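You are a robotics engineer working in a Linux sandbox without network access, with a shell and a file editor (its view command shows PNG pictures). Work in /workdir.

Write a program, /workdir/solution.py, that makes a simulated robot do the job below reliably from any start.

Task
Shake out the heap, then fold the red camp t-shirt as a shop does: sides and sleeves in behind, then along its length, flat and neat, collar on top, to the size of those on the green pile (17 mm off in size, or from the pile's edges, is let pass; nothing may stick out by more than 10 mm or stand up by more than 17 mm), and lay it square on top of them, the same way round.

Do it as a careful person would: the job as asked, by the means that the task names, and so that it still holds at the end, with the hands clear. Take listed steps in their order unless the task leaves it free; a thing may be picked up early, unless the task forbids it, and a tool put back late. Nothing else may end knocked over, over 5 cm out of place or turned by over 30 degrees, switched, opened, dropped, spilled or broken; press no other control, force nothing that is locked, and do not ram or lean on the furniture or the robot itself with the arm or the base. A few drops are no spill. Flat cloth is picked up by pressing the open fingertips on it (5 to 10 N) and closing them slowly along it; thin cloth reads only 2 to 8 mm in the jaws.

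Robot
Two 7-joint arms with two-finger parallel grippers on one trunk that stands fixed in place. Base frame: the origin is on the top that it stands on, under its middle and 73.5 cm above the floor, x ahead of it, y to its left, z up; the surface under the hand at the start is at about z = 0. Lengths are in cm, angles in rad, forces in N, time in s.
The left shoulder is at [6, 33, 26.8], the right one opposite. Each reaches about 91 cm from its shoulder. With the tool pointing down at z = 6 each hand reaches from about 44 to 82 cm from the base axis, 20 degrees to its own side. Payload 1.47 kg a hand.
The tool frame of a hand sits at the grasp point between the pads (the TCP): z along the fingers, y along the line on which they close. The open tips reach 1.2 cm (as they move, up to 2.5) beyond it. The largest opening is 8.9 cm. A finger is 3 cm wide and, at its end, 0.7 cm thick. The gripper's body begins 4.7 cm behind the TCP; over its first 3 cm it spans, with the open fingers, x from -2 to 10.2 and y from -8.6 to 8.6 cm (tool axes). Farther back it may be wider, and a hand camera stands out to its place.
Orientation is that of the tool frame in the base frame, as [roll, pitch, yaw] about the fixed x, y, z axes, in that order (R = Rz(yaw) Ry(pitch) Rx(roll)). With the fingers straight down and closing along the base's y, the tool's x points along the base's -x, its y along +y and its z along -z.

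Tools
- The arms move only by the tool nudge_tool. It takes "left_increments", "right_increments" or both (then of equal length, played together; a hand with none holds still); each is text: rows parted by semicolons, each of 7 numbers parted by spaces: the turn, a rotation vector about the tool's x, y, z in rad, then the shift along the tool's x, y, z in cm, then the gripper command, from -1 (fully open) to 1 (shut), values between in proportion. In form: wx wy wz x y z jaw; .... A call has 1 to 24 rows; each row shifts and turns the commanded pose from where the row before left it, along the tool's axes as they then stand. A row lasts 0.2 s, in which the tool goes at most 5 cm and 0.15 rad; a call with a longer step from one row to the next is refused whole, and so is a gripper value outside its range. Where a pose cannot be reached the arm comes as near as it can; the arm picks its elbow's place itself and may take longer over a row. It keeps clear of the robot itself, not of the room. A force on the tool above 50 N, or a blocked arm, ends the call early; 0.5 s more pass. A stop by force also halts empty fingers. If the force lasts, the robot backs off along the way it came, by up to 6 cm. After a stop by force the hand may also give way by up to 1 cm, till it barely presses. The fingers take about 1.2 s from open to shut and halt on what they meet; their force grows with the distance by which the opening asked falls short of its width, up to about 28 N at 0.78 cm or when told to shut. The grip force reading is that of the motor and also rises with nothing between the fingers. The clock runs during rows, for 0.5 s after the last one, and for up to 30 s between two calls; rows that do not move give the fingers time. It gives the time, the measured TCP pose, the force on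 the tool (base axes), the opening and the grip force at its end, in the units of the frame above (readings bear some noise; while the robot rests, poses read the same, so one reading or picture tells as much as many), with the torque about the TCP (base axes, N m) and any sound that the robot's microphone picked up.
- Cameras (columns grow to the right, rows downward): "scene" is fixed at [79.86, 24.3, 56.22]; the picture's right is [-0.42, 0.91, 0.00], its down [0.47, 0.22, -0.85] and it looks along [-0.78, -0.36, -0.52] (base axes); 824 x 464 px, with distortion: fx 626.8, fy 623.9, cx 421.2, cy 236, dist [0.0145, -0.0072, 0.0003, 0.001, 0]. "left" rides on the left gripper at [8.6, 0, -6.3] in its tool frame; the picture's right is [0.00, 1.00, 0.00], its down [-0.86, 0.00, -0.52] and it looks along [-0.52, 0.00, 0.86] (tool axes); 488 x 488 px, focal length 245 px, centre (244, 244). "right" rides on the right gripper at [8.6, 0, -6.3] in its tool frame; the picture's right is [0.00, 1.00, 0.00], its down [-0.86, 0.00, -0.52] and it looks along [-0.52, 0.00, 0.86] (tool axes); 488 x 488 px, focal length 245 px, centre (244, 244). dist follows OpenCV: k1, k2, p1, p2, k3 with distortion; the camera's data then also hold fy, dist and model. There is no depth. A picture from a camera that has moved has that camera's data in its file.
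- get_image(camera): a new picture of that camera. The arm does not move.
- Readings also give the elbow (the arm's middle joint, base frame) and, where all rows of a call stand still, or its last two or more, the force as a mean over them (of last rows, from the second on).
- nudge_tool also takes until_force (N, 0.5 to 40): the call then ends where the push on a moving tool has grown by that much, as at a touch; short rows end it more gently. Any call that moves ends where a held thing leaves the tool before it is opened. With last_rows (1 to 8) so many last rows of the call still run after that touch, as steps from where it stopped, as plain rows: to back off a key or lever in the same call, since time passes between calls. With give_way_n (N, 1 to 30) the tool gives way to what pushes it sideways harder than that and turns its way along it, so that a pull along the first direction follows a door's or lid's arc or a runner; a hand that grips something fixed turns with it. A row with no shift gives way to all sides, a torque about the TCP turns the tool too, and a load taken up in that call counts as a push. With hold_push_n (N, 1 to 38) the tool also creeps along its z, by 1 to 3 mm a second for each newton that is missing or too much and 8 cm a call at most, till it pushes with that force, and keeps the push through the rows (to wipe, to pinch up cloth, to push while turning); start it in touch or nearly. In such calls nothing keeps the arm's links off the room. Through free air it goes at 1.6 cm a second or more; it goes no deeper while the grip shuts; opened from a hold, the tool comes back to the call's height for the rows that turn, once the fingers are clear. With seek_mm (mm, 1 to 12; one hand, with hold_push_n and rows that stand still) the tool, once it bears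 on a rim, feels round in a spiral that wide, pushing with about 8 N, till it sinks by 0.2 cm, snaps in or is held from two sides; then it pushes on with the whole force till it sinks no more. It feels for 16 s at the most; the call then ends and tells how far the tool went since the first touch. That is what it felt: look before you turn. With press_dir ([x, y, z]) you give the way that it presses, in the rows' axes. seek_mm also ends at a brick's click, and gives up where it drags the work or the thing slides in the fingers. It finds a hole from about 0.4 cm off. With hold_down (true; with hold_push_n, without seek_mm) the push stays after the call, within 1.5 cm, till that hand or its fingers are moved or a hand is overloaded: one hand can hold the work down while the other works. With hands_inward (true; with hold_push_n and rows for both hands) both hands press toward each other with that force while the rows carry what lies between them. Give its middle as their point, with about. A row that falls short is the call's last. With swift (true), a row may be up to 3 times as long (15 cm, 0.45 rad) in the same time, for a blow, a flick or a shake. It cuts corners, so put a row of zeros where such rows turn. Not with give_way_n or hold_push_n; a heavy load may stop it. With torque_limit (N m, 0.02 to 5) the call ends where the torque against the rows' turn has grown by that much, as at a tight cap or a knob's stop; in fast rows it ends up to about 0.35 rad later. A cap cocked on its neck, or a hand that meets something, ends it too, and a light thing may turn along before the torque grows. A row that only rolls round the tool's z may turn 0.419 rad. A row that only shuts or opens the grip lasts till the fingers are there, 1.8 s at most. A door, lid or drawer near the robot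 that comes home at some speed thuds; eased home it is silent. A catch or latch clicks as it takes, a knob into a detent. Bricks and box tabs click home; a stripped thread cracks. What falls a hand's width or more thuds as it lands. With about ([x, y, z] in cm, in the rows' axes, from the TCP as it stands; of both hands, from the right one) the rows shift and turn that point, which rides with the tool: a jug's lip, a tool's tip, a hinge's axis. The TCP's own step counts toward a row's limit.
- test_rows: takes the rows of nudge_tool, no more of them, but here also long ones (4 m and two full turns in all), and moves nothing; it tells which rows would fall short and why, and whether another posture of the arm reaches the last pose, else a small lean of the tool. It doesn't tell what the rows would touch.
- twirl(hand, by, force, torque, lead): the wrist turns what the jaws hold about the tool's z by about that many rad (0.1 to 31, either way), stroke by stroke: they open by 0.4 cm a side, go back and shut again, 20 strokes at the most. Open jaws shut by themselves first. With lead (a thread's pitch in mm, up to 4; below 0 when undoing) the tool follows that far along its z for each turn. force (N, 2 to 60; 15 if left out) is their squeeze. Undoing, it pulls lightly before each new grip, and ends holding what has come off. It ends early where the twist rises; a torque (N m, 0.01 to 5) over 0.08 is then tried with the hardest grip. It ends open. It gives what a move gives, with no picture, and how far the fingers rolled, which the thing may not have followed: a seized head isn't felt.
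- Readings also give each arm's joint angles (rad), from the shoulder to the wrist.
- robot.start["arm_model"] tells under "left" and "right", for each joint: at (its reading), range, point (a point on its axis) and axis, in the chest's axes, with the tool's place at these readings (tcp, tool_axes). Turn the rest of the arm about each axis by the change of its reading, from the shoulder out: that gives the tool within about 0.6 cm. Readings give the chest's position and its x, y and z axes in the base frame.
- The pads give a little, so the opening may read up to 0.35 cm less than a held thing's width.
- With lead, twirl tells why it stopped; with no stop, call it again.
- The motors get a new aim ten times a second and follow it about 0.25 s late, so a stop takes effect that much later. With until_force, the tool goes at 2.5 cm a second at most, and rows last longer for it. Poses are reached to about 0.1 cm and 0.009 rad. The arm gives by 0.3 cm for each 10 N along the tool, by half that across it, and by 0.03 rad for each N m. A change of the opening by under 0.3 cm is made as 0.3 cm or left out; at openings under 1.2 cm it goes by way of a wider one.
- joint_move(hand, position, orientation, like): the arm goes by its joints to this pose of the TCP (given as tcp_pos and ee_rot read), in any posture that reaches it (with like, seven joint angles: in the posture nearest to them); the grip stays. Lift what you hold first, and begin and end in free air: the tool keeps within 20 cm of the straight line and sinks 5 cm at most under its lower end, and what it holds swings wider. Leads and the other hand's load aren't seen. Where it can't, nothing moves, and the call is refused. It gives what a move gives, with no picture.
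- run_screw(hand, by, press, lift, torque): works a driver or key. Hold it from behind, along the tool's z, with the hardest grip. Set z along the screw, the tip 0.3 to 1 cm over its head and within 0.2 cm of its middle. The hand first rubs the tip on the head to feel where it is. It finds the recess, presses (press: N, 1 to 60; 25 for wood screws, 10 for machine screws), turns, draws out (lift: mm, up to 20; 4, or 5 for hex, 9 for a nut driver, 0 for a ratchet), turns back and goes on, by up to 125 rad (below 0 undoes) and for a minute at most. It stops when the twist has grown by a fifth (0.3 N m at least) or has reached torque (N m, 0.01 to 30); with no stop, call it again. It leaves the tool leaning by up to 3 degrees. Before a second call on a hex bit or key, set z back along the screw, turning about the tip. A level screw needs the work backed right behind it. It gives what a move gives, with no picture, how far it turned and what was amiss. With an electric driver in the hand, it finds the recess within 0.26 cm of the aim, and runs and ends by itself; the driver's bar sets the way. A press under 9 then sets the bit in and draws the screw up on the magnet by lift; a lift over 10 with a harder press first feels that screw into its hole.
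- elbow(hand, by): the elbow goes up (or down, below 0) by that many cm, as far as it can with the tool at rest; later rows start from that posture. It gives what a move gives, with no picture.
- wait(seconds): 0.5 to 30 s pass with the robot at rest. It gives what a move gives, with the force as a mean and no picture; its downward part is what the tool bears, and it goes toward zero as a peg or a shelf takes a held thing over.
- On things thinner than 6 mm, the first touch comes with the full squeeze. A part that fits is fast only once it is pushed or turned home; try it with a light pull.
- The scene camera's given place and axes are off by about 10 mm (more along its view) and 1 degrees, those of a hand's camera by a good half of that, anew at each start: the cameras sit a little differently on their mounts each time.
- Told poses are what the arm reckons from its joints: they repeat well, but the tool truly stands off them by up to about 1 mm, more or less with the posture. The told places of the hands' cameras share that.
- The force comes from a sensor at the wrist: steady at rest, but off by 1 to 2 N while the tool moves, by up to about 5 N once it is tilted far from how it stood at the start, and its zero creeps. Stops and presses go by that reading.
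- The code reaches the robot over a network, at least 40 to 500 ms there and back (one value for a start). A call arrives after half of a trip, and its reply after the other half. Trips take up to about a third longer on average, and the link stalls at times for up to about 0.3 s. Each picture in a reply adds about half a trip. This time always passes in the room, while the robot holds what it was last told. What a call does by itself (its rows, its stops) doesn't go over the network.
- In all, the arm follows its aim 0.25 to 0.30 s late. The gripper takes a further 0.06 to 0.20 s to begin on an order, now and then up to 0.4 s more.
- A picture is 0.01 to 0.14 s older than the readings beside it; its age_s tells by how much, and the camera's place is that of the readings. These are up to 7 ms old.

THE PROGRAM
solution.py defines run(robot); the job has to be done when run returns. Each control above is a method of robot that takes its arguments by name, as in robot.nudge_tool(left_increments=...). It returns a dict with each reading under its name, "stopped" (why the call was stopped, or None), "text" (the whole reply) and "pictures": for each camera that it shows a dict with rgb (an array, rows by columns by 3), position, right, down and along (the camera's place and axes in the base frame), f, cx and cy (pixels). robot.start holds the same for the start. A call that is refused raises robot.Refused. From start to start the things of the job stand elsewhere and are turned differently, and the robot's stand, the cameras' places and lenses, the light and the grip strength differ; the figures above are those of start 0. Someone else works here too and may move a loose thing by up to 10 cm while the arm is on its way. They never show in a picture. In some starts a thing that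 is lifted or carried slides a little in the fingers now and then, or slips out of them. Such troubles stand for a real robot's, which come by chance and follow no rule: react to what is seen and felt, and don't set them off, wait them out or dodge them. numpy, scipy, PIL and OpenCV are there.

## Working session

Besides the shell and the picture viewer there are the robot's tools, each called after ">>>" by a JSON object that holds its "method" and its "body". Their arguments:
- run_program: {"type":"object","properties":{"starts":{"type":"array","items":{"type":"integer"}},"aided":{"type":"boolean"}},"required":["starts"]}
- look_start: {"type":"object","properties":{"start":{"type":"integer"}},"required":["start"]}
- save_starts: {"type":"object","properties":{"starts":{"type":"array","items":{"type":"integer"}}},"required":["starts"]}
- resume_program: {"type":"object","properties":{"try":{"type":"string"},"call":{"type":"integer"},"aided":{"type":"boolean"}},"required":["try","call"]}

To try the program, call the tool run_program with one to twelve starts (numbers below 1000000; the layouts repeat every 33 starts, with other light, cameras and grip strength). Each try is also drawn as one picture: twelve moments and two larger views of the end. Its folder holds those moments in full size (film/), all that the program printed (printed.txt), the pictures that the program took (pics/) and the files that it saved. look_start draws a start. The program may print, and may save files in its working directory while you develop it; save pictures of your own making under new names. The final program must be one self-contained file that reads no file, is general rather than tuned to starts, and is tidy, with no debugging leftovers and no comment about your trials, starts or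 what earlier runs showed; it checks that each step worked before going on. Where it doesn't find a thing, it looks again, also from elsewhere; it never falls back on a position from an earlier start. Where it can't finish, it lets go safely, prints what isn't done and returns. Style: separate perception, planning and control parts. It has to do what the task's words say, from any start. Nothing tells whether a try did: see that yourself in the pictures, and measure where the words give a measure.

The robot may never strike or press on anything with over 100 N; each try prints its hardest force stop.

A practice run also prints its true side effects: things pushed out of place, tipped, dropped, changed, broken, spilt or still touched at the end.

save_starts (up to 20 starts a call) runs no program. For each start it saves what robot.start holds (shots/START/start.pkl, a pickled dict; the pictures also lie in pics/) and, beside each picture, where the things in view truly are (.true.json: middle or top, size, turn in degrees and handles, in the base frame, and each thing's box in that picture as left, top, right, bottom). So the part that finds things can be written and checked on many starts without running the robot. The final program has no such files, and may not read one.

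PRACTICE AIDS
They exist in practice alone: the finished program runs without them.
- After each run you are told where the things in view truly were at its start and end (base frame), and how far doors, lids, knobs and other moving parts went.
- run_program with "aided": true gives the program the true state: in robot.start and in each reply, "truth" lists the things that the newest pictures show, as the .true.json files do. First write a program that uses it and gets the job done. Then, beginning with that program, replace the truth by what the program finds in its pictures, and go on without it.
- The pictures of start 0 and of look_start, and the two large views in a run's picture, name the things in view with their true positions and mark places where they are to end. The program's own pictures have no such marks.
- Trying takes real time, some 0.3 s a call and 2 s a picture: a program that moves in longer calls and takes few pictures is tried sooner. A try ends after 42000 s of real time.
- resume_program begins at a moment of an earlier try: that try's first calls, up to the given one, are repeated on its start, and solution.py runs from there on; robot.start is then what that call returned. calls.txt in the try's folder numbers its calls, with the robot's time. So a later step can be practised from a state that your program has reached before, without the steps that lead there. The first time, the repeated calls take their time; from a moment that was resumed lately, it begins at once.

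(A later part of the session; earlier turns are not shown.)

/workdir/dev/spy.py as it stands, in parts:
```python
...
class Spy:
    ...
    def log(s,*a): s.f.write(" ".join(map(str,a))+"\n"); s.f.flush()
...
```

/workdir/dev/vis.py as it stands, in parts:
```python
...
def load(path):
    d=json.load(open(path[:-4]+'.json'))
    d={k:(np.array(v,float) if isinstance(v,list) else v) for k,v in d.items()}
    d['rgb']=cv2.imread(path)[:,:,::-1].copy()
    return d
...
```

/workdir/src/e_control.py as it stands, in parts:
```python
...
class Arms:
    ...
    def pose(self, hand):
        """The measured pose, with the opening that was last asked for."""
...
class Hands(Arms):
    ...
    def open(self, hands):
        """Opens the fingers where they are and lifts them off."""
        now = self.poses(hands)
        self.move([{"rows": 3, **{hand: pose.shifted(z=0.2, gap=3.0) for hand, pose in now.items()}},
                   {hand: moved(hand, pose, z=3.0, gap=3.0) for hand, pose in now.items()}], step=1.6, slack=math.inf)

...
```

View /workdir/dev/m.png

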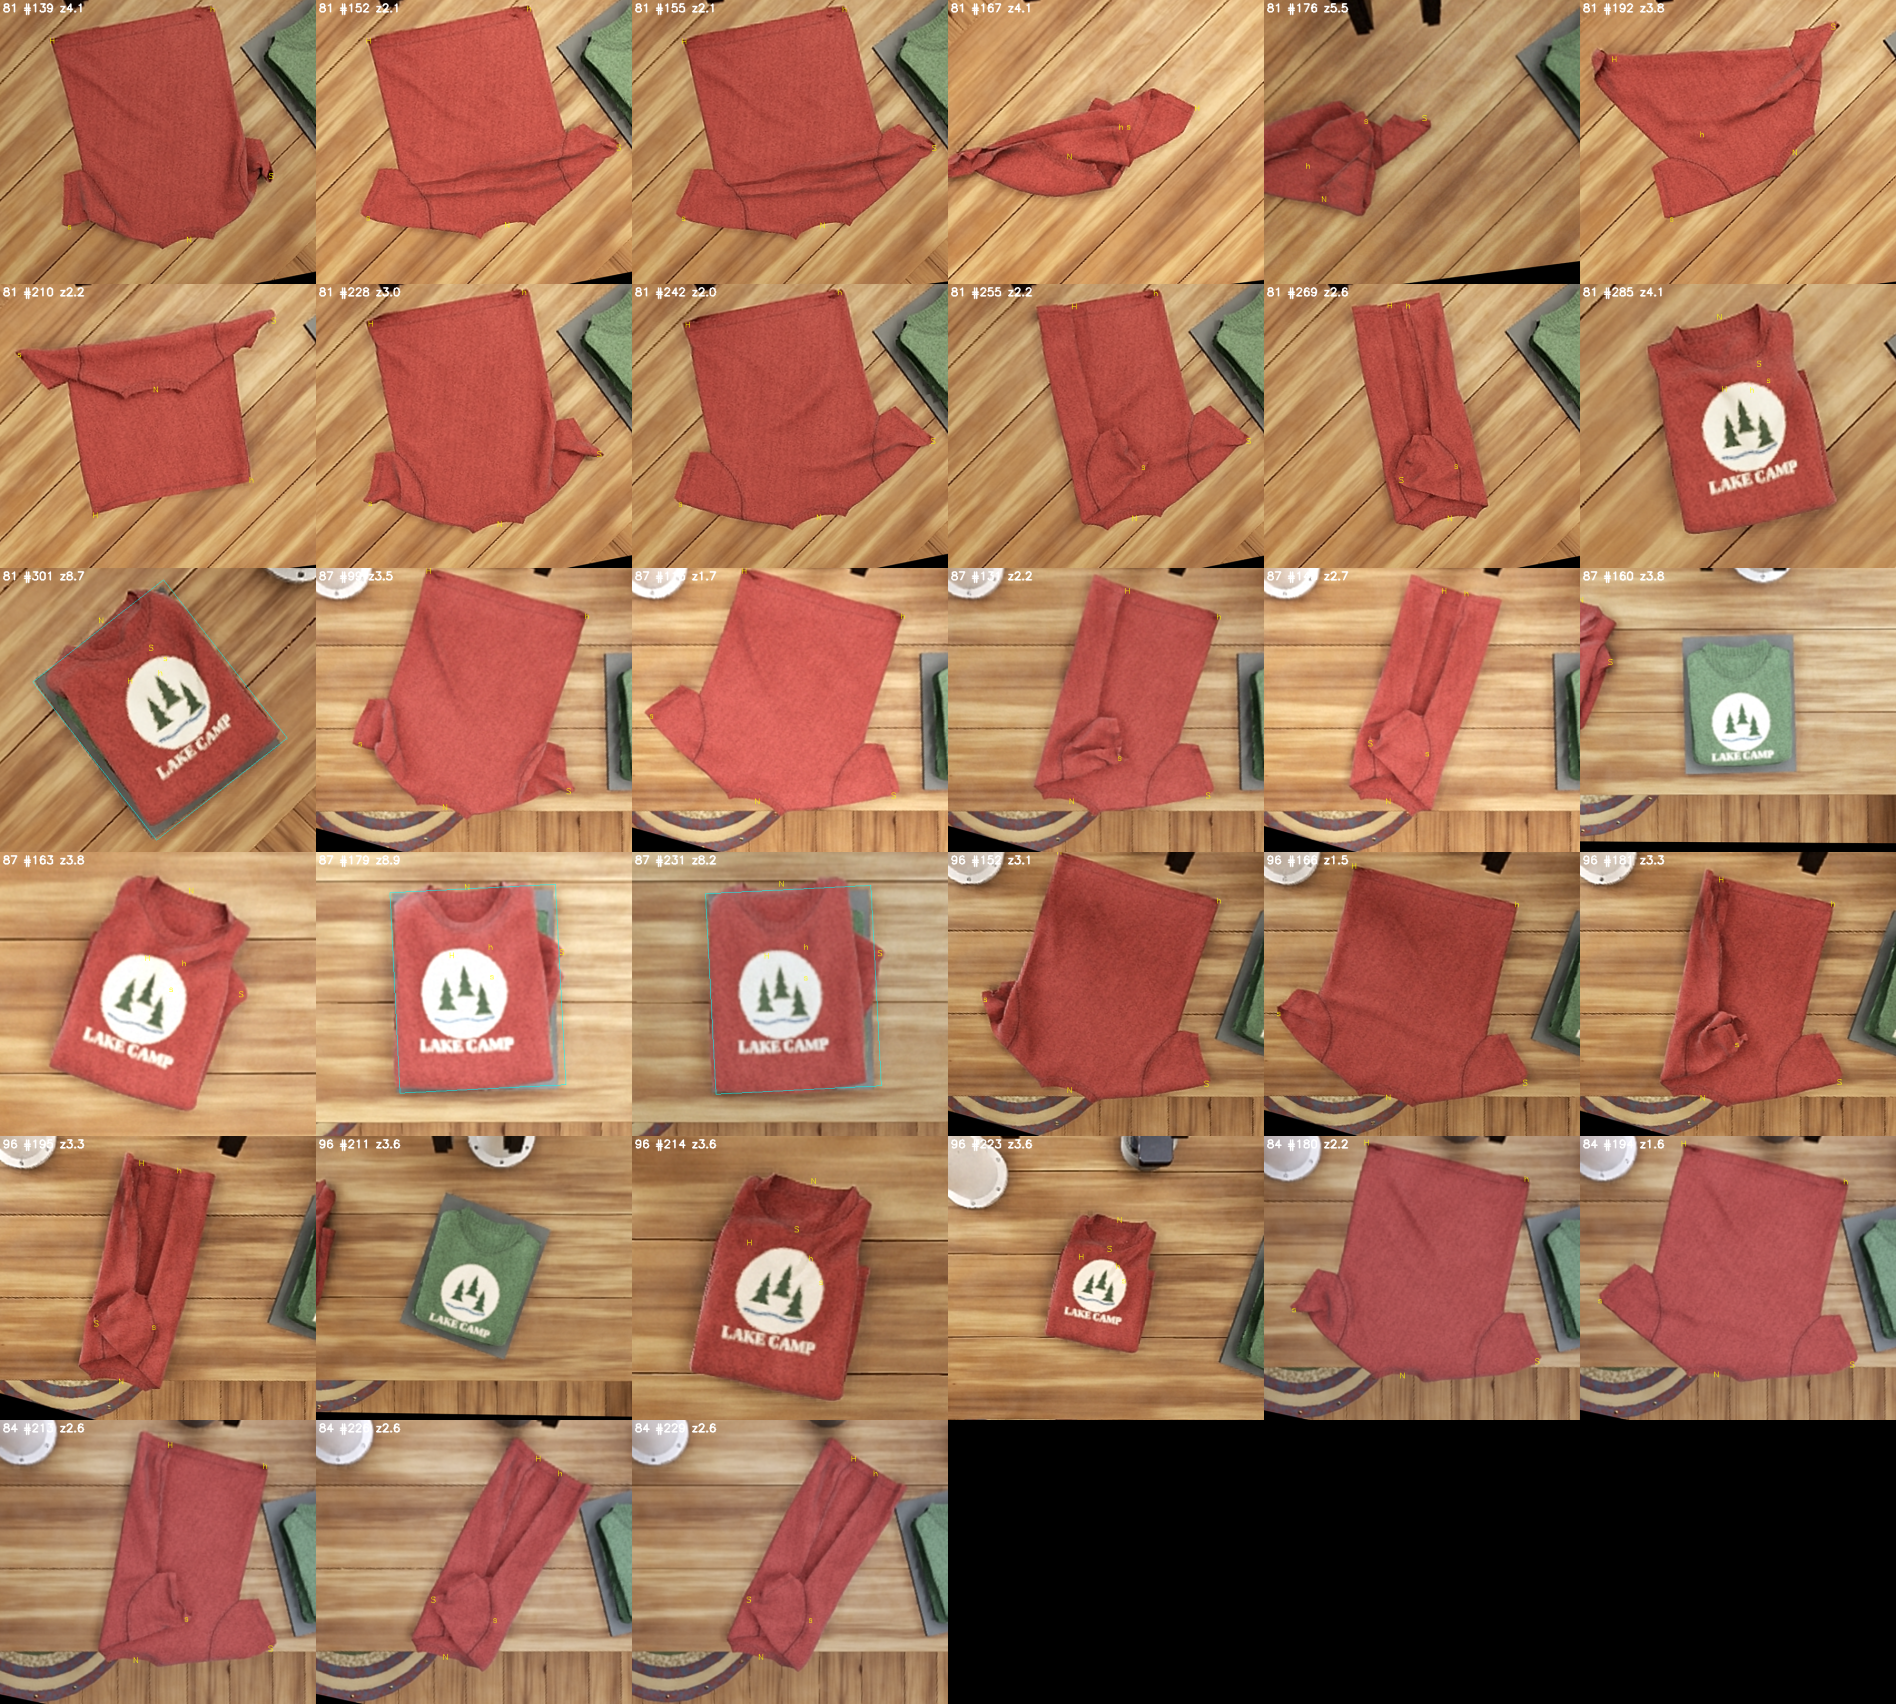

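```bash
cd /workdir && cat > dev/lg.sh <<'EOF'
#!/bin/bash
# lg.sh RUN FROM TO : compact log
awk -v a=$2 -v b=$3 '/^\[[0-9]/{n=substr($1,2)+0} n>=a&&n<=b' /workdir/runs/${1/_/_start}/log.txt | sed -E 's/ real=[0-9]+//; s/it found no way.*//; s/\(1 is at the shoulder\)//g; s/the commanded pose.*//; s/\| l \[2[67]\.[0-9],4[67]\.[0-9],30\.[0-9]\][^|]*//; s/\| r \[2[67]\.[0-9],-4[67]\.[0-9],30\.[0-9]\][^|S]*//' | cut -c1-${W:-260}
EOF
chmod +x dev/lg.sh; dev/lg.sh 035_84 194 232; echo; dev/lg.sh 035_84 38 48; echo; dev/lg.sh 035_70 61 67;  echo; dev/lg.sh 035_96 166 181; dev/lg.sh 035_96 214 219
```

```text
[194] look right seek/look [[[5.5, -17.6, 1.2], [12.7, 13.2, 1.4], [47.5, 14.4, 0.2], [35.3, -33.4, 0.2]], [49.4, -11.4, -0.6], 0.99, 1.6]
[195] travel/swing t=464.3 | r [34.1,-32.5,18.4] F[-0.3,0.0,0.0] g2.0 e52 j0.6,-0.1 
[-] REFUSED joint_move travel/swing left [8, -17, 18] 
[-] REFUSED joint_move travel/swing left [8, -17, 18] 
[196] test travel/can_reach l (row 1: the arm would meet the other arm; short by 4.1 cm and 0.052 rad; no clear posture reaches the last pos
[-] REFUSED joint_move travel/swing left [34, -32, 18] 
[197] travel/swing t=468.7 | r [8.2,-17.5,18.5] F[-0.5,0.0,-0.1] g2.0 e40 j0.0,1.6 
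[198] travel/swing t=472.7 | l [34.0,-32.2,18.5] F[-0.4,0.2,-0.6] g1.96 e43 j0.0,0.9 | r [8.3,-17.5,18.5] F[-0.6,0.1,-0.1] g2.0 e40 j0.0,1.6 
[199] test take/can_reach l (row 3: the arm would meet the other arm; short by 2.9 cm and 0.017 rad; another posture of the arm reaches th
[-] REFUSED joint_move travel/swing right [34, -32, 18] 
[-] REFUSED joint_move travel/swing left [8, -17, 18] 
[-] REFUSED joint_move travel/swing right [34, -32, 18] 
[-] REFUSED joint_move travel/swing left [8, -17, 18] 
[200] test travel/can_reach l (row 1: the arm would meet the other arm; short by 18.7 cm and 0.087 rad; no clear posture reaches the last po r (row 1: the arm would meet the other arm; short by 18.8 cm and 0.0 rad; no clear posture reaches the last pose
[201] test take/can_reach l (row 3: the arm would meet the other arm; short by 2.9 cm and 0.0 rad; another posture of the arm reaches the 
[-] REFUSED joint_move travel/swing right [34, -32, 18] 
[-] REFUSED joint_move travel/swing left [8, -17, 18] 
[-] REFUSED joint_move travel/swing right [34, -32, 18] 
[-] REFUSED joint_move travel/swing left [8, -17, 18] 
[202] test travel/can_reach l (row 1: the arm would meet the other arm; short by 18.7 cm and 0.087 rad; no clear posture reaches the last po r (row 1: the arm would meet the other arm; short by 18.8 cm and 0.0 rad; no clear posture reaches the last pose
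[203] test take/can_reach
[204] take/take t=480.4 | l [34.1,-32.4,3.1] F[-0.6,-0.4,0.1] g3.68 e36 j0.0,0.9 | r [8.3,-17.0,3.1] F[-0.6,-0.4,0.4] g3.32 e44 j-1.2,2.4 
[205] take/take t=483.7 | l [34.5,-31.1,2.8] F[-0.9,-1.9,6.0] g0.28 e38 j0.0,0.9 | r [8.7,-15.6,2.7] F[-1.6,-2.4,8.0] g0.24 e45 j-1.3,2.4 
[206] fold_side/carry t=487.9 | l [40.8,-3.6,3.9] F[-0.7,0.3,0.1] g0.28 e52 j-0.0,0.6 | r [10.8,-6.4,3.9] F[-0.2,0.0,-0.3] g0.24 e47 j-1.4,2.4 
[207] test release/can_reach
[208] test release/can_reach
[209] fold_side/release t=490.9 | l [41.6,-0.5,7.0] F[-0.4,-0.1,-0.6] g2.0 e53 j-0.0,0.5 | r [11.5,-3.3,6.9] F[-0.5,0.4,-0.1] g1.96 e47 j-1.3,2.4 
[210] look/travel t=492.4 | l [41.5,-0.6,18.5] F[-0.5,0.1,-0.4] g2.0 e55 j-0.0,0.5 | r [11.6,-3.3,18.4] F[-0.3,0.5,-0.1] g1.96 e45 j-1.0,2.3 
[211] travel/swing t=495.0 | r [11.6,-3.3,18.4] F[-0.3,0.3,0.0] g1.96 e45 j-1.0,2.3 
[212] travel/swing t=498.3 | r [23.8,-5.7,49.9] F[-0.7,-0.4,-0.7] g1.96 e55 j0.4,1.1 
[213] look right seek/look [[[8.7, -5.0, 1.4], [12.7, 13.1, 1.5], [47.4, 14.1, 0.2], [41.7, -1.8, 1.4]], [49.6, -11.5, -0.7], 0.74, 2.6]
## the first side: 2.2 cm off
[214] travel/swing t=501.0 | r [15.8,12.9,18.5] F[-0.3,-0.1,-0.2] g1.96 e56 j0.2,1.6 
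[215] travel/swing t=504.0 | l [46.0,14.6,18.5] F[-0.5,-0.5,-0.2] g2.0 e56 j0.0,0.2 | r [15.8,12.9,18.5] F[-0.3,-0.1,-0.2] g1.96 e56 j0.2,1.6 
[216] test take/can_reach
[217] take/take t=507.1 | l [46.1,14.4,3.1] F[-0.5,-0.3,0.0] g3.72 e54 j0.0,0.2 | r [15.8,12.8,3.1] F[-0.4,0.1,-0.2] g3.32 e53 j0.2,1.7 
[218] take/take t=510.4 | l [46.0,12.8,2.7] F[-0.8,1.6,7.0] g0.24 e53 j0.0,0.3 | r [15.5,11.7,2.7] F[0.8,1.4,5.4] g0.44 e53 j0.2,1.7 
[219] fold_side/carry t=515.0 | l [39.0,-15.6,4.0] F[0.0,-0.3,0.0] g0.24 e44 j0.1,1.0 | r [12.5,-1.6,3.4] F[-0.2,1.3,0.2] g0.2 e56 j-0.1,1.6 
[220] test release/can_reach
[221] test release/can_reach
[222] fold_side/release t=520.0 | l [38.2,-18.7,7.0] F[-0.6,0.0,-0.1] g1.96 e43 j0.2,1.0 | r [11.7,-4.5,6.5] F[-0.1,0.7,-0.1] g2.0 e47 j-1.8,3.0 
[223] look/travel t=521.1 | l [38.3,-18.7,10.8] F[-0.7,-0.2,-0.9] g1.96 e44 j0.2,1.0 | r [11.8,-4.5,7.4] F[0.0,0.9,0.0] g2.0 e48 j-1.9,3.1  right hand out of reach, approached as far as the arm can: row 1 (row 1: joint 7 at its end ; short by 3.0 cm and 0.0 ra
[224] travel/swing t=523.9 | r [11.8,-4.5,7.4] F[-0.1,0.8,0.0] g2.0 e48 j-1.9,3.1 
[225] travel/swing t=528.1 | r [23.8,-5.8,49.8] F[-0.4,-1.0,-0.6] g2.08 e55 j0.4,1.1 
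[226] look right seek/look [[[11.4, 4.8, 1.4], [14.2, 9.0, 1.7], [38.2, -15.1, 2.1], [42.0, -3.3, 2.1]], [49.1, -12.8, -0.2], 0.49, 2.6]
## the width: 1.6 cm off
## Starting again: the arms do not reach
[227] travel/swing t=530.9 
[228] travel/swing t=533.8 | r [23.6,-7.1,49.9] F[-0.5,-0.6,-0.5] g2.08 e54 j0.3,0.9 
[229] look right seek/look [[[11.4, 4.8, 1.4], [14.2, 9.0, 1.7], [38.2, -15.1, 2.1], [42.0, -3.3, 2.1]], [49.1, -12.8, -0.2], 0.49, 2.6]
## Starting again: the arms do not reach
[230] travel/swing t=536.8 
[231] travel/swing t=539.6 | r [23.7,-7.1,49.9] F[-0.1,-0.5,-0.4] g2.08 e55 j0.3,0.9 
[232] look right seek/look [[[11.4, 4.8, 1.4], [14.2, 9.0, 1.7], [38.2, -15.1, 2.1], [42.0, -3.3, 2.1]], [49.1, -12.8, -0.2], 0.49, 2.6]
## Starting again: the arms do not reach

[38] take/take t=96.5 | r [34.1,-21.6,3.1] F[-0.9,-0.9,6.7] g0.76 e56 j0.7,1.4 
[39] trail/carry t=100.1 | r [29.1,-21.1,58.2] F[0.1,-0.1,-0.5] g0.44 e56 j0.4,1.8 
[40] shake/carry t=103.0 | r [29.1,-21.0,58.3] F[-0.3,-0.1,-0.1] g0.44 e56 j0.4,1.8 
[41] trail/carry t=108.4 | r [29.9,-57.1,4.6] F[-0.7,0.4,1.3] g0.44 e56 j-0.2,0.8 
[42] travel/swing t=111.8 | l [22.1,-19.0,41.9] F[-0.3,0.3,0.2] g8.88 e54 j-0.0,1.4 | r [29.9,-57.1,4.7] F[-0.6,0.4,1.1] g0.44 e56 j-0.2,0.8 
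[43] look left take_far_tip/look [[[27.2, -26.0, 0.2], [34.0, -29.3, 0.4], [28.6, -51.6, 2.5], [32.9, -32.2, 1.1]], [34.8, -55.8, 0.2], 0.32, 4.3]
[-] REFUSED joint_move travel/swing left [21, -28, 18] 
[-] REFUSED joint_move travel/swing left [21, -28, 18] 
[44] test travel/can_reach l (row 1: the arm would meet the other arm; short by 14.8 cm and 0.75 rad; no clear posture reaches the last pos
[-] REFUSED joint_move travel/swing left [21, -28, 18] 
[-] REFUSED joint_move travel/swing left [21, -28, 18] 
[45] test travel/can_reach l (row 1: the arm would meet the other arm; short by 10.9 cm and 0.227 rad; no clear posture reaches the last po
[-] REFUSED joint_move travel/swing left [21, -28, 18] 
[-] REFUSED joint_move travel/swing left [21, -28, 18] 
[46] test travel/can_reach l (row 1: the arm would meet the other arm; short by 5.1 cm and 0.419 rad; no clear posture reaches the last pos
## Starting again: the arms do not reach
[47] put_down/open t=117.3 | l [22.1,-19.0,41.9] F[-0.2,-0.1,0.0] g8.88 e54 j-0.0,1.4 | r [29.9,-57.1,7.6] F[-0.1,-0.1,-0.1] g2.96 e56 j-0.2,0.8 
[48] put_down/travel t=118.8 | l [22.1,-19.0,41.9] F[-0.4,-0.1,-0.1] g8.88 e54 j-0.0,1.4 | r [29.9,-57.1,18.6] F[-0.3,-0.2,0.5] g2.96 e56 j-0.2,0.8 

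[61] look right seek/look [[[-0.4, 14.5, 1.3], [26.2, 2.9, 0.2], [20.0, -26.7, 0.7], [33.1, 16.0, 0.7]], [36.8, -9.7, 0.2], 0.62, 3.3]
## Starting again: the shirt would come to lie on its back
[62] travel/swing t=153.8 
[63] travel/swing t=157.1 | r [21.0,0.3,49.9] F[0.3,0.1,-0.3] g2.03 e56 j0.1,0.7 
[64] look right seek/look [[[-0.4, 14.5, 1.3], [26.2, 2.9, 0.2], [20.0, -26.7, 0.7], [33.1, 16.0, 0.7]], [36.8, -9.7, 0.2], 0.62, 3.3]
[-] REFUSED joint_move travel/swing right [1, 13, 18] 
[-] REFUSED joint_move travel/swing right [1, 13, 18] 
[65] test travel/can_reach r (row 2: the arm would meet the other arm; short by 13.5 cm and 0.733 rad; no clear posture reaches the last po
[-] REFUSED joint_move travel/swing right [1, 13, 18] 
[-] REFUSED joint_move travel/swing right [1, 13, 18] 
[66] test travel/can_reach r (row 1: the arm would meet the other arm; short by 3.1 cm and 0.017 rad; no clear posture reaches the last pos
[-] REFUSED joint_move travel/swing right [1, 13, 18] 
[-] REFUSED joint_move travel/swing right [1, 13, 18] 
[67] test travel/can_reach r (row 1: the arm would meet the other arm; short by 12.0 cm and 0.401 rad; no clear posture reaches the last po
## Starting again: the arms do not reach

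[166] look right seek/look [[[8.8, -20.1, 0.7], [16.1, 10.9, 1.5], [50.0, 12.4, 0.4], [36.8, -34.3, 0.2]], [52.8, -13.6, 0.2], 0.96, 1.5]
[167] travel/swing t=370.8 | r [37.2,-33.5,18.5] F[0.1,-0.7,-0.2] g2.05 e54 j0.4,0.0 
[-] REFUSED joint_move travel/swing left [12, -20, 18] 
[-] REFUSED joint_move travel/swing left [12, -20, 18] 
[168] test travel/can_reach l (row 1: the arm would meet the other arm; short by 5.8 cm and 0.07 rad; no clear posture reaches the last pose
[-] REFUSED joint_move travel/swing left [37, -33, 18] 
[169] travel/swing t=373.7 | r [11.6,-20.2,18.4] F[0.3,-0.4,0.0] g2.05 e37 j0.0,1.4 
[170] travel/swing t=376.4 | l [37.0,-33.1,18.4] F[-0.7,0.5,-0.2] g1.96 e42 j0.0,0.9 | r [11.5,-20.2,18.4] F[0.2,-0.4,-0.1] g2.05 e36 j0.0,1.4 
[171] test take/can_reach
[172] take/take t=379.6 | l [37.2,-33.0,3.1] F[-0.3,0.5,0.9] g3.67 e36 j0.0,0.9 | r [11.8,-19.6,3.1] F[0.3,0.4,1.6] g3.23 e40 j-1.3,2.2 
[173] take/take t=382.6 | l [37.6,-31.8,2.9] F[-1.0,-0.5,5.5] g0.29 e38 j0.0,0.9 | r [12.1,-18.3,2.7] F[-0.5,-1.0,7.8] g0.15 e41 j-1.4,2.2 
[174] fold_side/carry t=386.4 | l [43.2,-7.7,3.8] F[-0.8,0.4,-0.2] g0.29 e50 j0.3,0.4 | r [14.3,-8.1,3.5] F[-0.2,1.0,0.0] g0.15 e45 j-1.7,2.2 
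[175] test release/can_reach
[176] test release/can_reach
[177] fold_side/release t=388.6 | l [43.9,-4.6,6.8] F[-0.2,0.5,0.0] g1.96 e52 j0.3,0.3 | r [15.0,-4.9,6.5] F[0.1,0.7,-0.1] g2.0 e45 j-1.7,2.2 
[178] look/travel t=389.9 | l [44.0,-4.5,18.5] F[-0.7,0.3,-0.3] g1.96 e55 j0.4,0.4 | r [15.0,-5.0,18.2] F[0.1,1.2,0.4] g2.0 e48 j-1.4,2.1 
[179] travel/swing t=391.9 | r [15.1,-5.0,18.2] F[0.1,1.0,0.0] g2.0 e48 j-1.4,2.1 
[180] travel/swing t=395.4 | r [26.6,-5.7,49.8] F[-0.1,-1.0,0.4] g2.0 e56 j0.4,1.2 
[181] look right seek/look [[[11.4, -10.5, 2.0], [16.0, 10.8, 1.5], [49.9, 12.0, 0.6], [42.7, -7.4, 1.3]], [52.9, -14.0, 0.2], 0.74, 3.3]
## the first side: 1.9 cm off
[214] look right seek/look [[[21.5, -12.6, 1.5], [23.3, -5.6, 0.9], [20.0, -7.2, 0.1], [26.0, -4.4, 2.1]], [14.5, -5.3, 0.2], 0.29, 3.6]
## the size: 1.1 cm off
## an edge: 0.2 cm off
[215] travel/swing t=459.2 | r [20.5,-16.3,18.3] F[0.1,-1.6,0.1] g2.05 e37 j0.3,0.5 
[216] travel/swing t=461.5 | l [23.9,1.0,18.3] F[-0.7,0.7,0.1] g2.0 e55 j0.2,0.3 | r [20.4,-16.3,18.3] F[0.2,-1.7,0.1] g2.0 e37 j0.3,0.5 
[217] test take/can_reach
[218] take/take t=462.6 | l [23.9,1.1,11.1] F[-0.4,0.2,0.4] g3.67 e56 j0.2,0.1 | r [20.5,-16.2,13.6] F[0.4,-1.5,0.1] g3.72 e42 j0.3,0.4  right hand out of reach, approached as far as the arm can: row 2 (row 2: the arm would meet the robot's body; short by 2.6 
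## Starting again: the left hand did not reach its place
[219] put_down/travel t=463.6 | l [23.9,1.1,18.2] F[-0.7,0.6,-0.4] g4.6 e55 j0.2,0.3 | r [20.6,-16.2,18.4] F[0.2,-1.4,-0.1] g4.6 e40 j0.3,0.5 
```

```bash
cd /workdir && python3 dev/sv.py 8 035_91:30:280 035_78:30:250
```

```text
(no output)
```

View /workdir/dev/m.png

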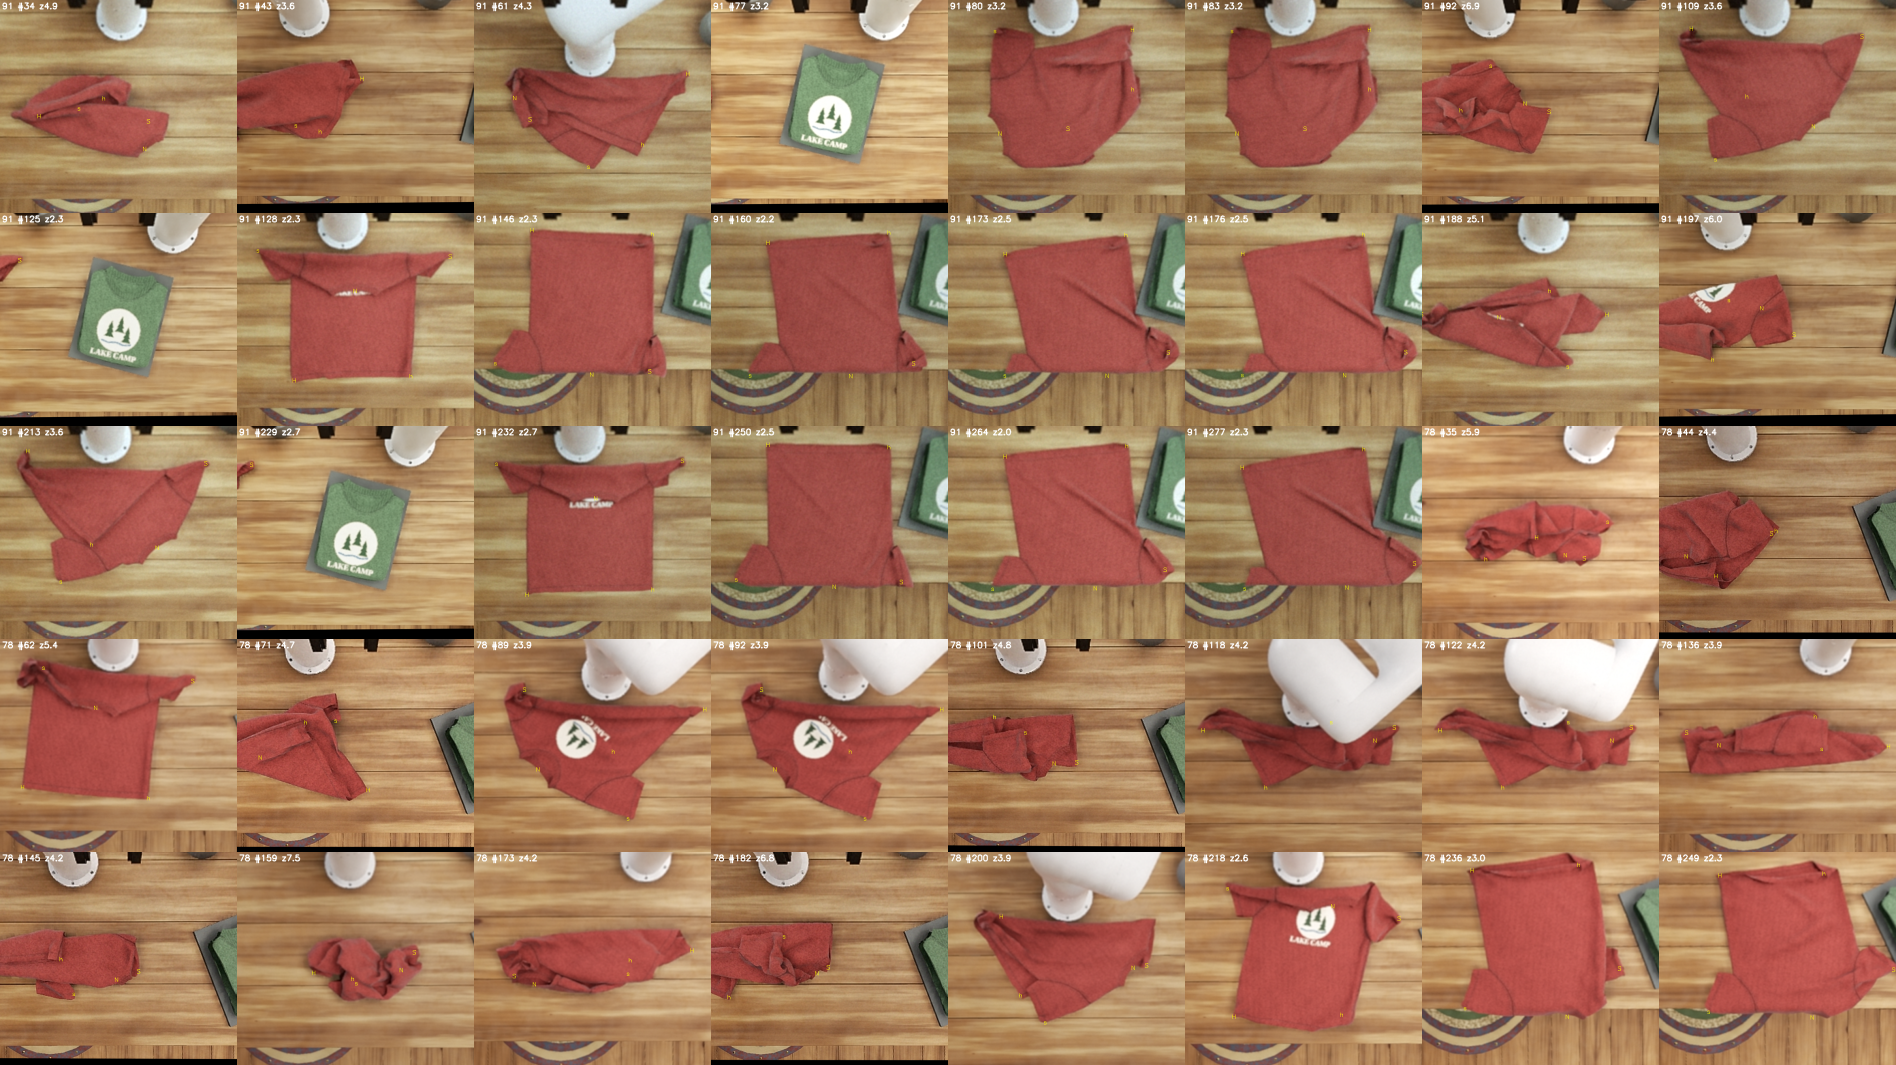

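```bash
cd /workdir && python3 dev/sv.py 8 035_86:30:230 035_97:30:220 035_96:30:150 035_96:225:270
```

```text
(no output)
```

View /workdir/dev/m.png

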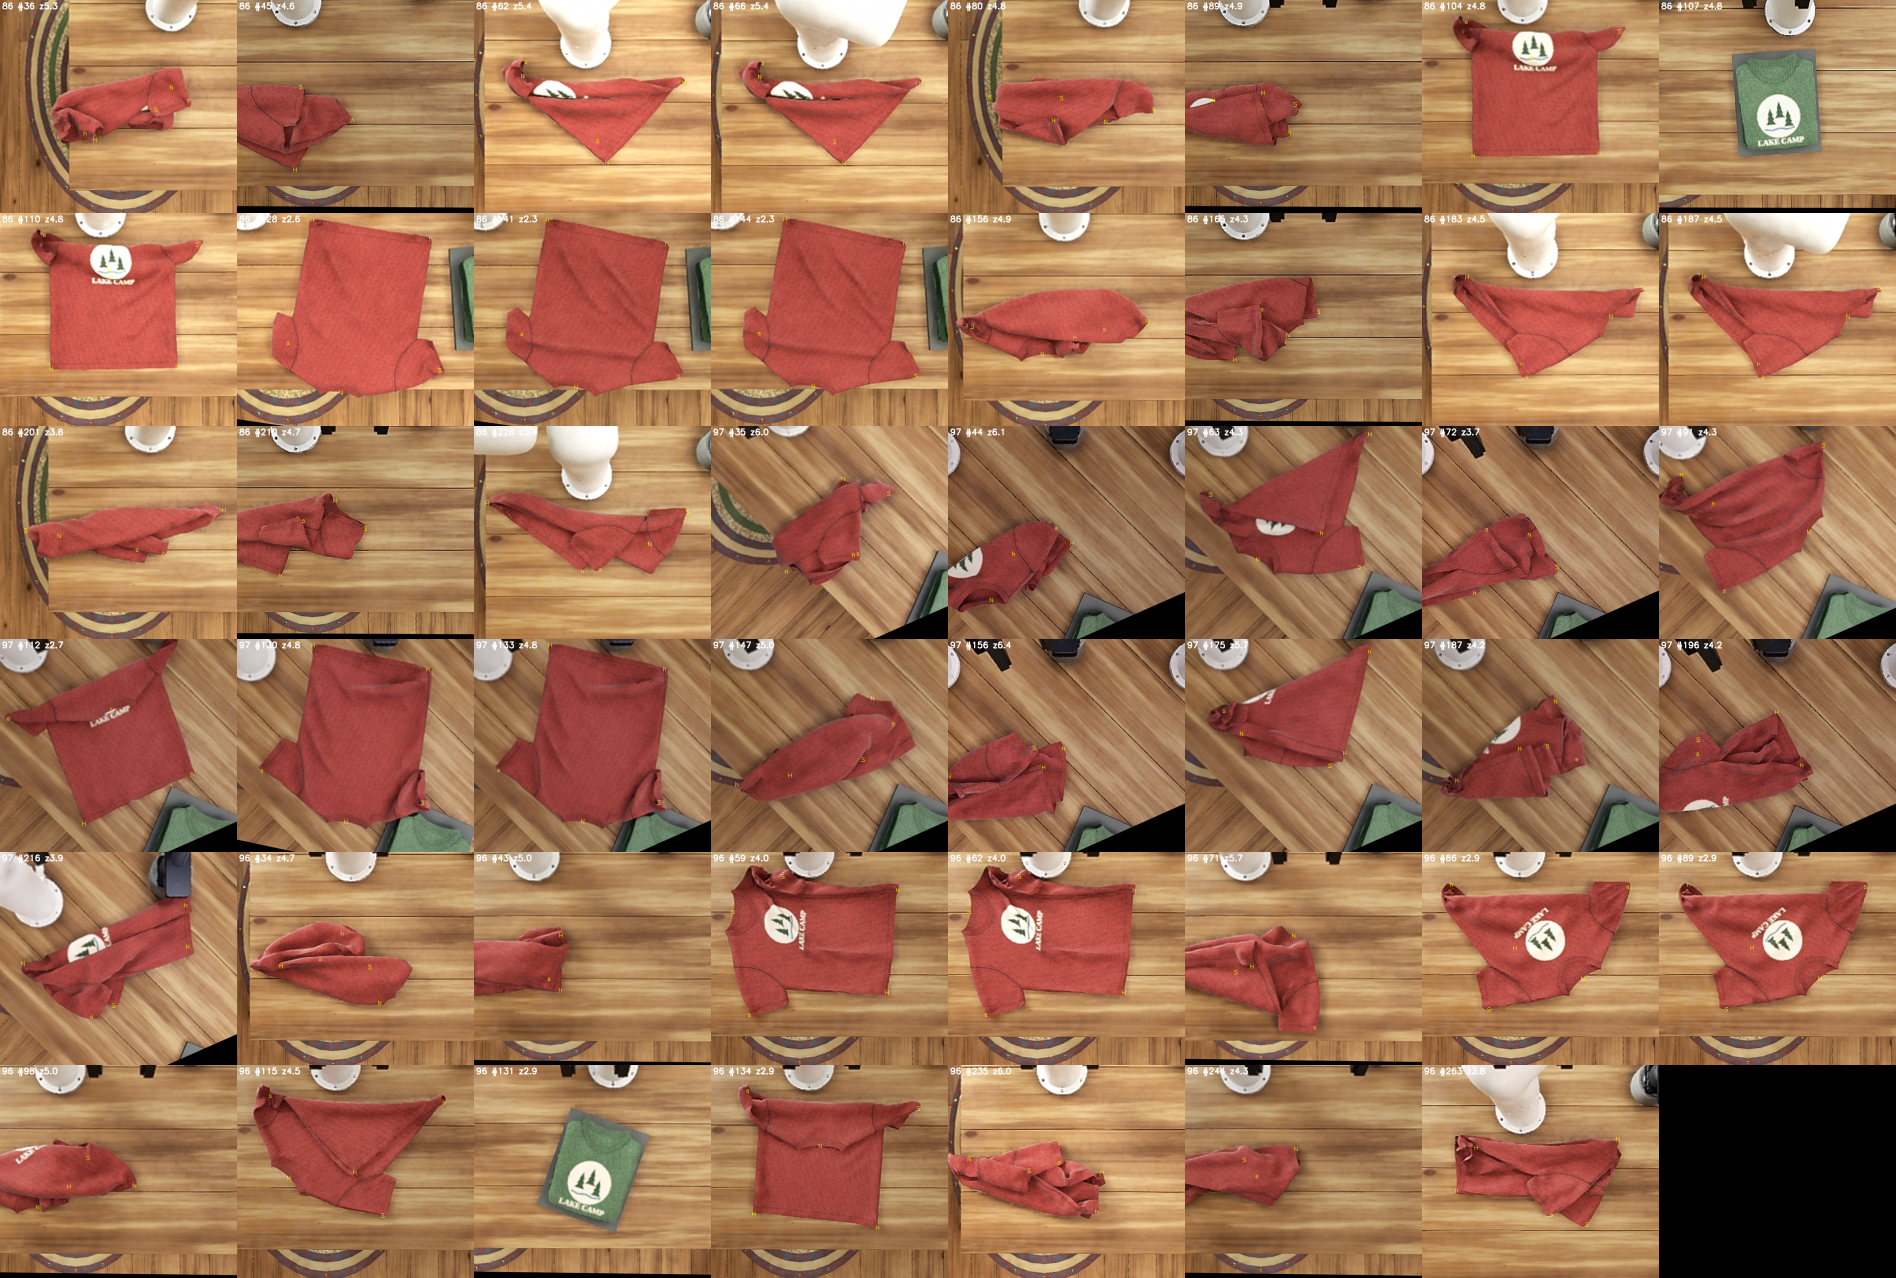

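```bash
cd /workdir && dev/lg.sh 035_78 47 59; echo; dev/lg.sh 035_78 146 153; echo; dev/lg.sh 035_97 50 59; dev/lg.sh 035_97 165 171; python3 - <<'EOF'
import pickle
rec=pickle.load(open('/workdir/runs/035_start78/rec.pkl','rb')); last=None
for r in rec:
    for t in r.get('truth') or []:
        if 'board' in t['name'] and (t['centre'],t['yaw'])!=last: last=(t['centre'],t['yaw']); print(r['n'],last)
EOF
```

```text
[47] take/take t=101.9 | l [29.1,-23.3,3.6] F[0.2,0.3,0.2] g4.0 e46 j-0.0,-0.3 | r [30.9,-59.9,4.4] F[0.1,0.4,0.1] g0.4 e49 j-1.7,-1.6 
[48] take/take t=110.8 | l [29.3,-23.6,2.8] F[1.2,-0.1,7.0] g0.68 e46 j-0.0,-0.3 | r [30.9,-59.9,4.4] F[0.1,0.4,0.1] g0.4 e49 j-1.7,-1.6 
[49] take_far_tip/carry t=114.2 | l [36.9,-14.2,43.0] F[0.3,0.2,-0.6] g0.36 e52 j0.0,-0.6 | r [37.0,-50.1,43.4] F[0.0,0.3,-0.2] g0.4 e54 j-0.7,-1.7 
[50] stretch/carry t=116.5 | l [36.9,-11.6,43.0] F[0.5,-0.8,-0.6] g0.36 e53 j-0.0,-0.6 | r [37.1,-52.7,43.4] F[0.3,1.0,-0.2] g0.4 e54 j-0.8,-1.7 STOP stopped in row 8 (left hand): the force on the tool changed by as much as was asked; 
[51] shake/carry t=118.7 | l [36.9,-11.6,43.1] F[0.0,-0.4,-0.1] g0.36 e53 j0.0,-0.6 | r [37.0,-52.6,43.4] F[0.2,0.9,-0.3] g0.4 e54 j-0.8,-1.7 
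[52] drape/raise_elbows t=120.3 | l [36.9,-11.6,43.0] F[0.2,-0.7,-0.1] g0.36 e53 j0.0,-0.6 | r [37.0,-52.6,43.5] F[0.2,0.9,-0.3] g0.4 e56 j-0.3,-2.0 
[53] drape/carry t=125.8 | l [15.0,-12.3,3.5] F[0.3,-0.2,-0.2] g0.36 e53 j0.2,-0.1 | r [14.8,-51.8,3.5] F[1.2,0.4,3.3] g0.4 e54 j-0.7,-2.3 
[54] test release/can_reach
[55] test release/can_reach
[56] drape/release t=128.2 | l [10.7,-12.3,6.5] F[0.2,0.2,-0.1] g2.03 e54 j0.2,-0.0 | r [10.6,-51.8,6.4] F[0.1,0.1,-0.1] g1.96 e49 j-0.7,-2.5 
[57] look/travel t=129.4 | l [10.9,-12.7,11.7] F[0.9,-0.1,1.3] g2.03 e55 j0.2,-0.1 | r [10.6,-51.8,11.1] F[0.6,0.1,0.0] g1.96 e45 j-0.6,-2.5 STOP stopped in row 3 (left hand): the arm was blocked (arm near the other arm); 
## Starting again: stopped in row 3 (left hand): the arm was blocked (arm near the other arm); 
[58] put_down/travel t=130.4 | l [10.9,-12.4,14.3] F[-0.1,0.3,-0.2] g2.03 e56 j0.2,-0.1 | r [10.7,-51.7,18.5] F[0.2,0.0,0.1] g1.96 e43 j-0.4,-2.5  left hand out of reach, approached as far as the arm can: row 2 (row 2: the arm would meet the other arm; short b
[59] travel/swing t=133.3 | r [10.7,-51.8,18.5] F[0.2,0.0,0.1] g1.96 e43 j-0.4,-2.5 

[146] travel/swing t=360.1 | l [26.4,-18.8,18.5] F[0.0,0.6,-0.3] g2.0 e53 j-0.0,-0.2 | r [30.9,-59.9,4.4] F[0.0,0.5,0.3] g0.56 e39 j-1.6,-1.5 
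[147] test take/can_reach
[148] take/take t=362.0 | l [26.5,-18.8,3.7] F[-0.2,0.6,0.0] g3.96 e49 j0.0,-0.2 | r [30.9,-59.9,4.4] F[0.1,0.5,0.3] g0.56 e39 j-1.6,-1.5 
[149] take/take t=371.3 | l [26.7,-18.9,2.9] F[0.9,1.2,7.1] g0.72 e49 j0.0,-0.2 | r [30.9,-59.9,4.4] F[0.1,0.5,0.3] g0.56 e39 j-1.6,-1.5 
[150] take_far_tip/carry t=374.8 | l [37.2,-11.6,42.9] F[0.2,0.2,-0.8] g0.68 e52 j-0.0,-0.6 | r [36.9,-52.6,43.5] F[0.1,0.6,-0.2] g0.56 e51 j-0.9,-1.6 
[151] stretch/carry t=377.0 | l [37.2,-9.3,42.9] F[0.3,0.9,-1.2] g0.68 e54 j-0.0,-0.6 | r [37.0,-54.9,43.5] F[0.2,0.1,-0.1] g0.0 e51 j-0.9,-1.6 STOP stopped in row 8 (left hand): the force on the tool changed by as much as was asked; 
## Starting again: the shirt slipped out of the fingers
[152] put_down/open t=379.5 | l [37.2,-9.3,42.9] F[0.0,0.8,-1.4] g0.68 e53 j-0.0,-0.6 | r [37.0,-54.9,46.6] F[0.1,0.0,-0.2] g3.01 e52 j-0.9,-1.7 
[153] travel/swing t=382.2 | l [37.2,-9.3,42.9] F[0.0,0.7,-1.3] g0.68 e53 j-0.0,-0.6 

[50] stretch/carry t=129.6 | l [27.4,13.7,43.2] F[0.3,-1.5,0.3] g0.36 e54 j-0.1,-0.4 | r [45.0,-25.6,43.4] F[-0.8,1.5,0.0] g0.49 e56 j-0.5,-1.7 STOP stopped in row 11 (right hand): the force on the tool changed by as much as was asked; 
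[51] shake/carry t=132.1 | l [27.4,13.6,43.2] F[0.4,-1.3,0.0] g0.36 e54 j-0.1,-0.4 | r [45.0,-25.5,43.4] F[-0.8,1.4,0.1] g0.49 e56 j-0.4,-1.7 
[52] drape/carry t=137.2 | l [7.8,4.0,3.6] F[0.1,-0.7,-0.1] g0.36 e56 j0.4,0.2 | r [24.5,-34.1,3.5] F[0.4,1.0,2.7] g0.49 e53 j-0.6,-1.7  left hand out of reach, approached as far as the arm can: row 20 (row 20: the arm would meet the robot's body; short by 0.4
[53] test release/can_reach l (row 2: the arm would meet the robot's body; short by 3.2 cm and 0.0 rad; no clear posture reaches the last po
[54] test release/can_reach l (row 2: the arm would meet the robot's body; short by 2.0 cm and 0.0 rad; no clear posture reaches the last po
[55] test release/can_reach l (row 2: the arm would meet the robot's body; short by 1.0 cm and 0.0 rad; no clear posture reaches the last po
[56] test release/can_reach
[57] test release/can_reach
[58] drape/release t=140.9 | l [8.0,4.2,3.4] F[1.8,0.9,-0.3] g2.01 e56 j0.4,0.2 | r [24.9,-34.0,3.5] F[-0.6,0.1,1.5] g2.01 e54 j-0.6,-1.7 STOP stopped in row 5 (left hand): the arm was blocked (hand on the robot's body); 
## Starting again: stopped in row 5 (left hand): the arm was blocked (hand on the robot's body); 
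[59] put_down/travel t=142.6 | l [7.9,4.2,18.6] F[-0.3,-0.1,0.0] g2.05 e53 j0.3,0.2 | r [24.9,-33.9,18.4] F[0.0,-0.3,0.2] g2.01 e45 j-0.4,-1.7 
[165] test release/can_reach l (row 2: the arm would meet the robot's body; short by 3.2 cm and 0.0 rad; no clear posture reaches the last po
[166] test release/can_reach l (row 2: the arm would meet the robot's body; short by 2.0 cm and 0.0 rad; no clear posture reaches the last po
[167] test release/can_reach l (row 2: the arm would meet the robot's body; short by 1.0 cm and 0.0 rad; no clear posture reaches the last po
[168] test release/can_reach
[169] test release/can_reach
[170] drape/release t=436.4 | l [8.1,4.1,3.5] F[2.0,0.5,-0.8] g1.95 e56 j0.3,0.3 | r [24.8,-33.7,3.5] F[-0.5,-0.5,4.7] g2.08 e53 j-0.6,-1.7 STOP stopped in row 4 (left hand): the arm was blocked (hand on the robot's body); 
## Starting again: stopped in row 4 (left hand): the arm was blocked (hand on the robot's body); 
[171] put_down/travel t=438.9 | l [7.9,4.0,18.6] F[-0.2,0.3,-0.1] g2.01 e54 j0.2,0.2 | r [24.9,-33.7,18.4] F[-0.5,0.1,0.9] g2.05 e45 j-0.4,-1.7 
0 ([32.0, 11.9, 0.5], 111.0)
249 ([30.9, 14.2, 0.5], 115.0)
```

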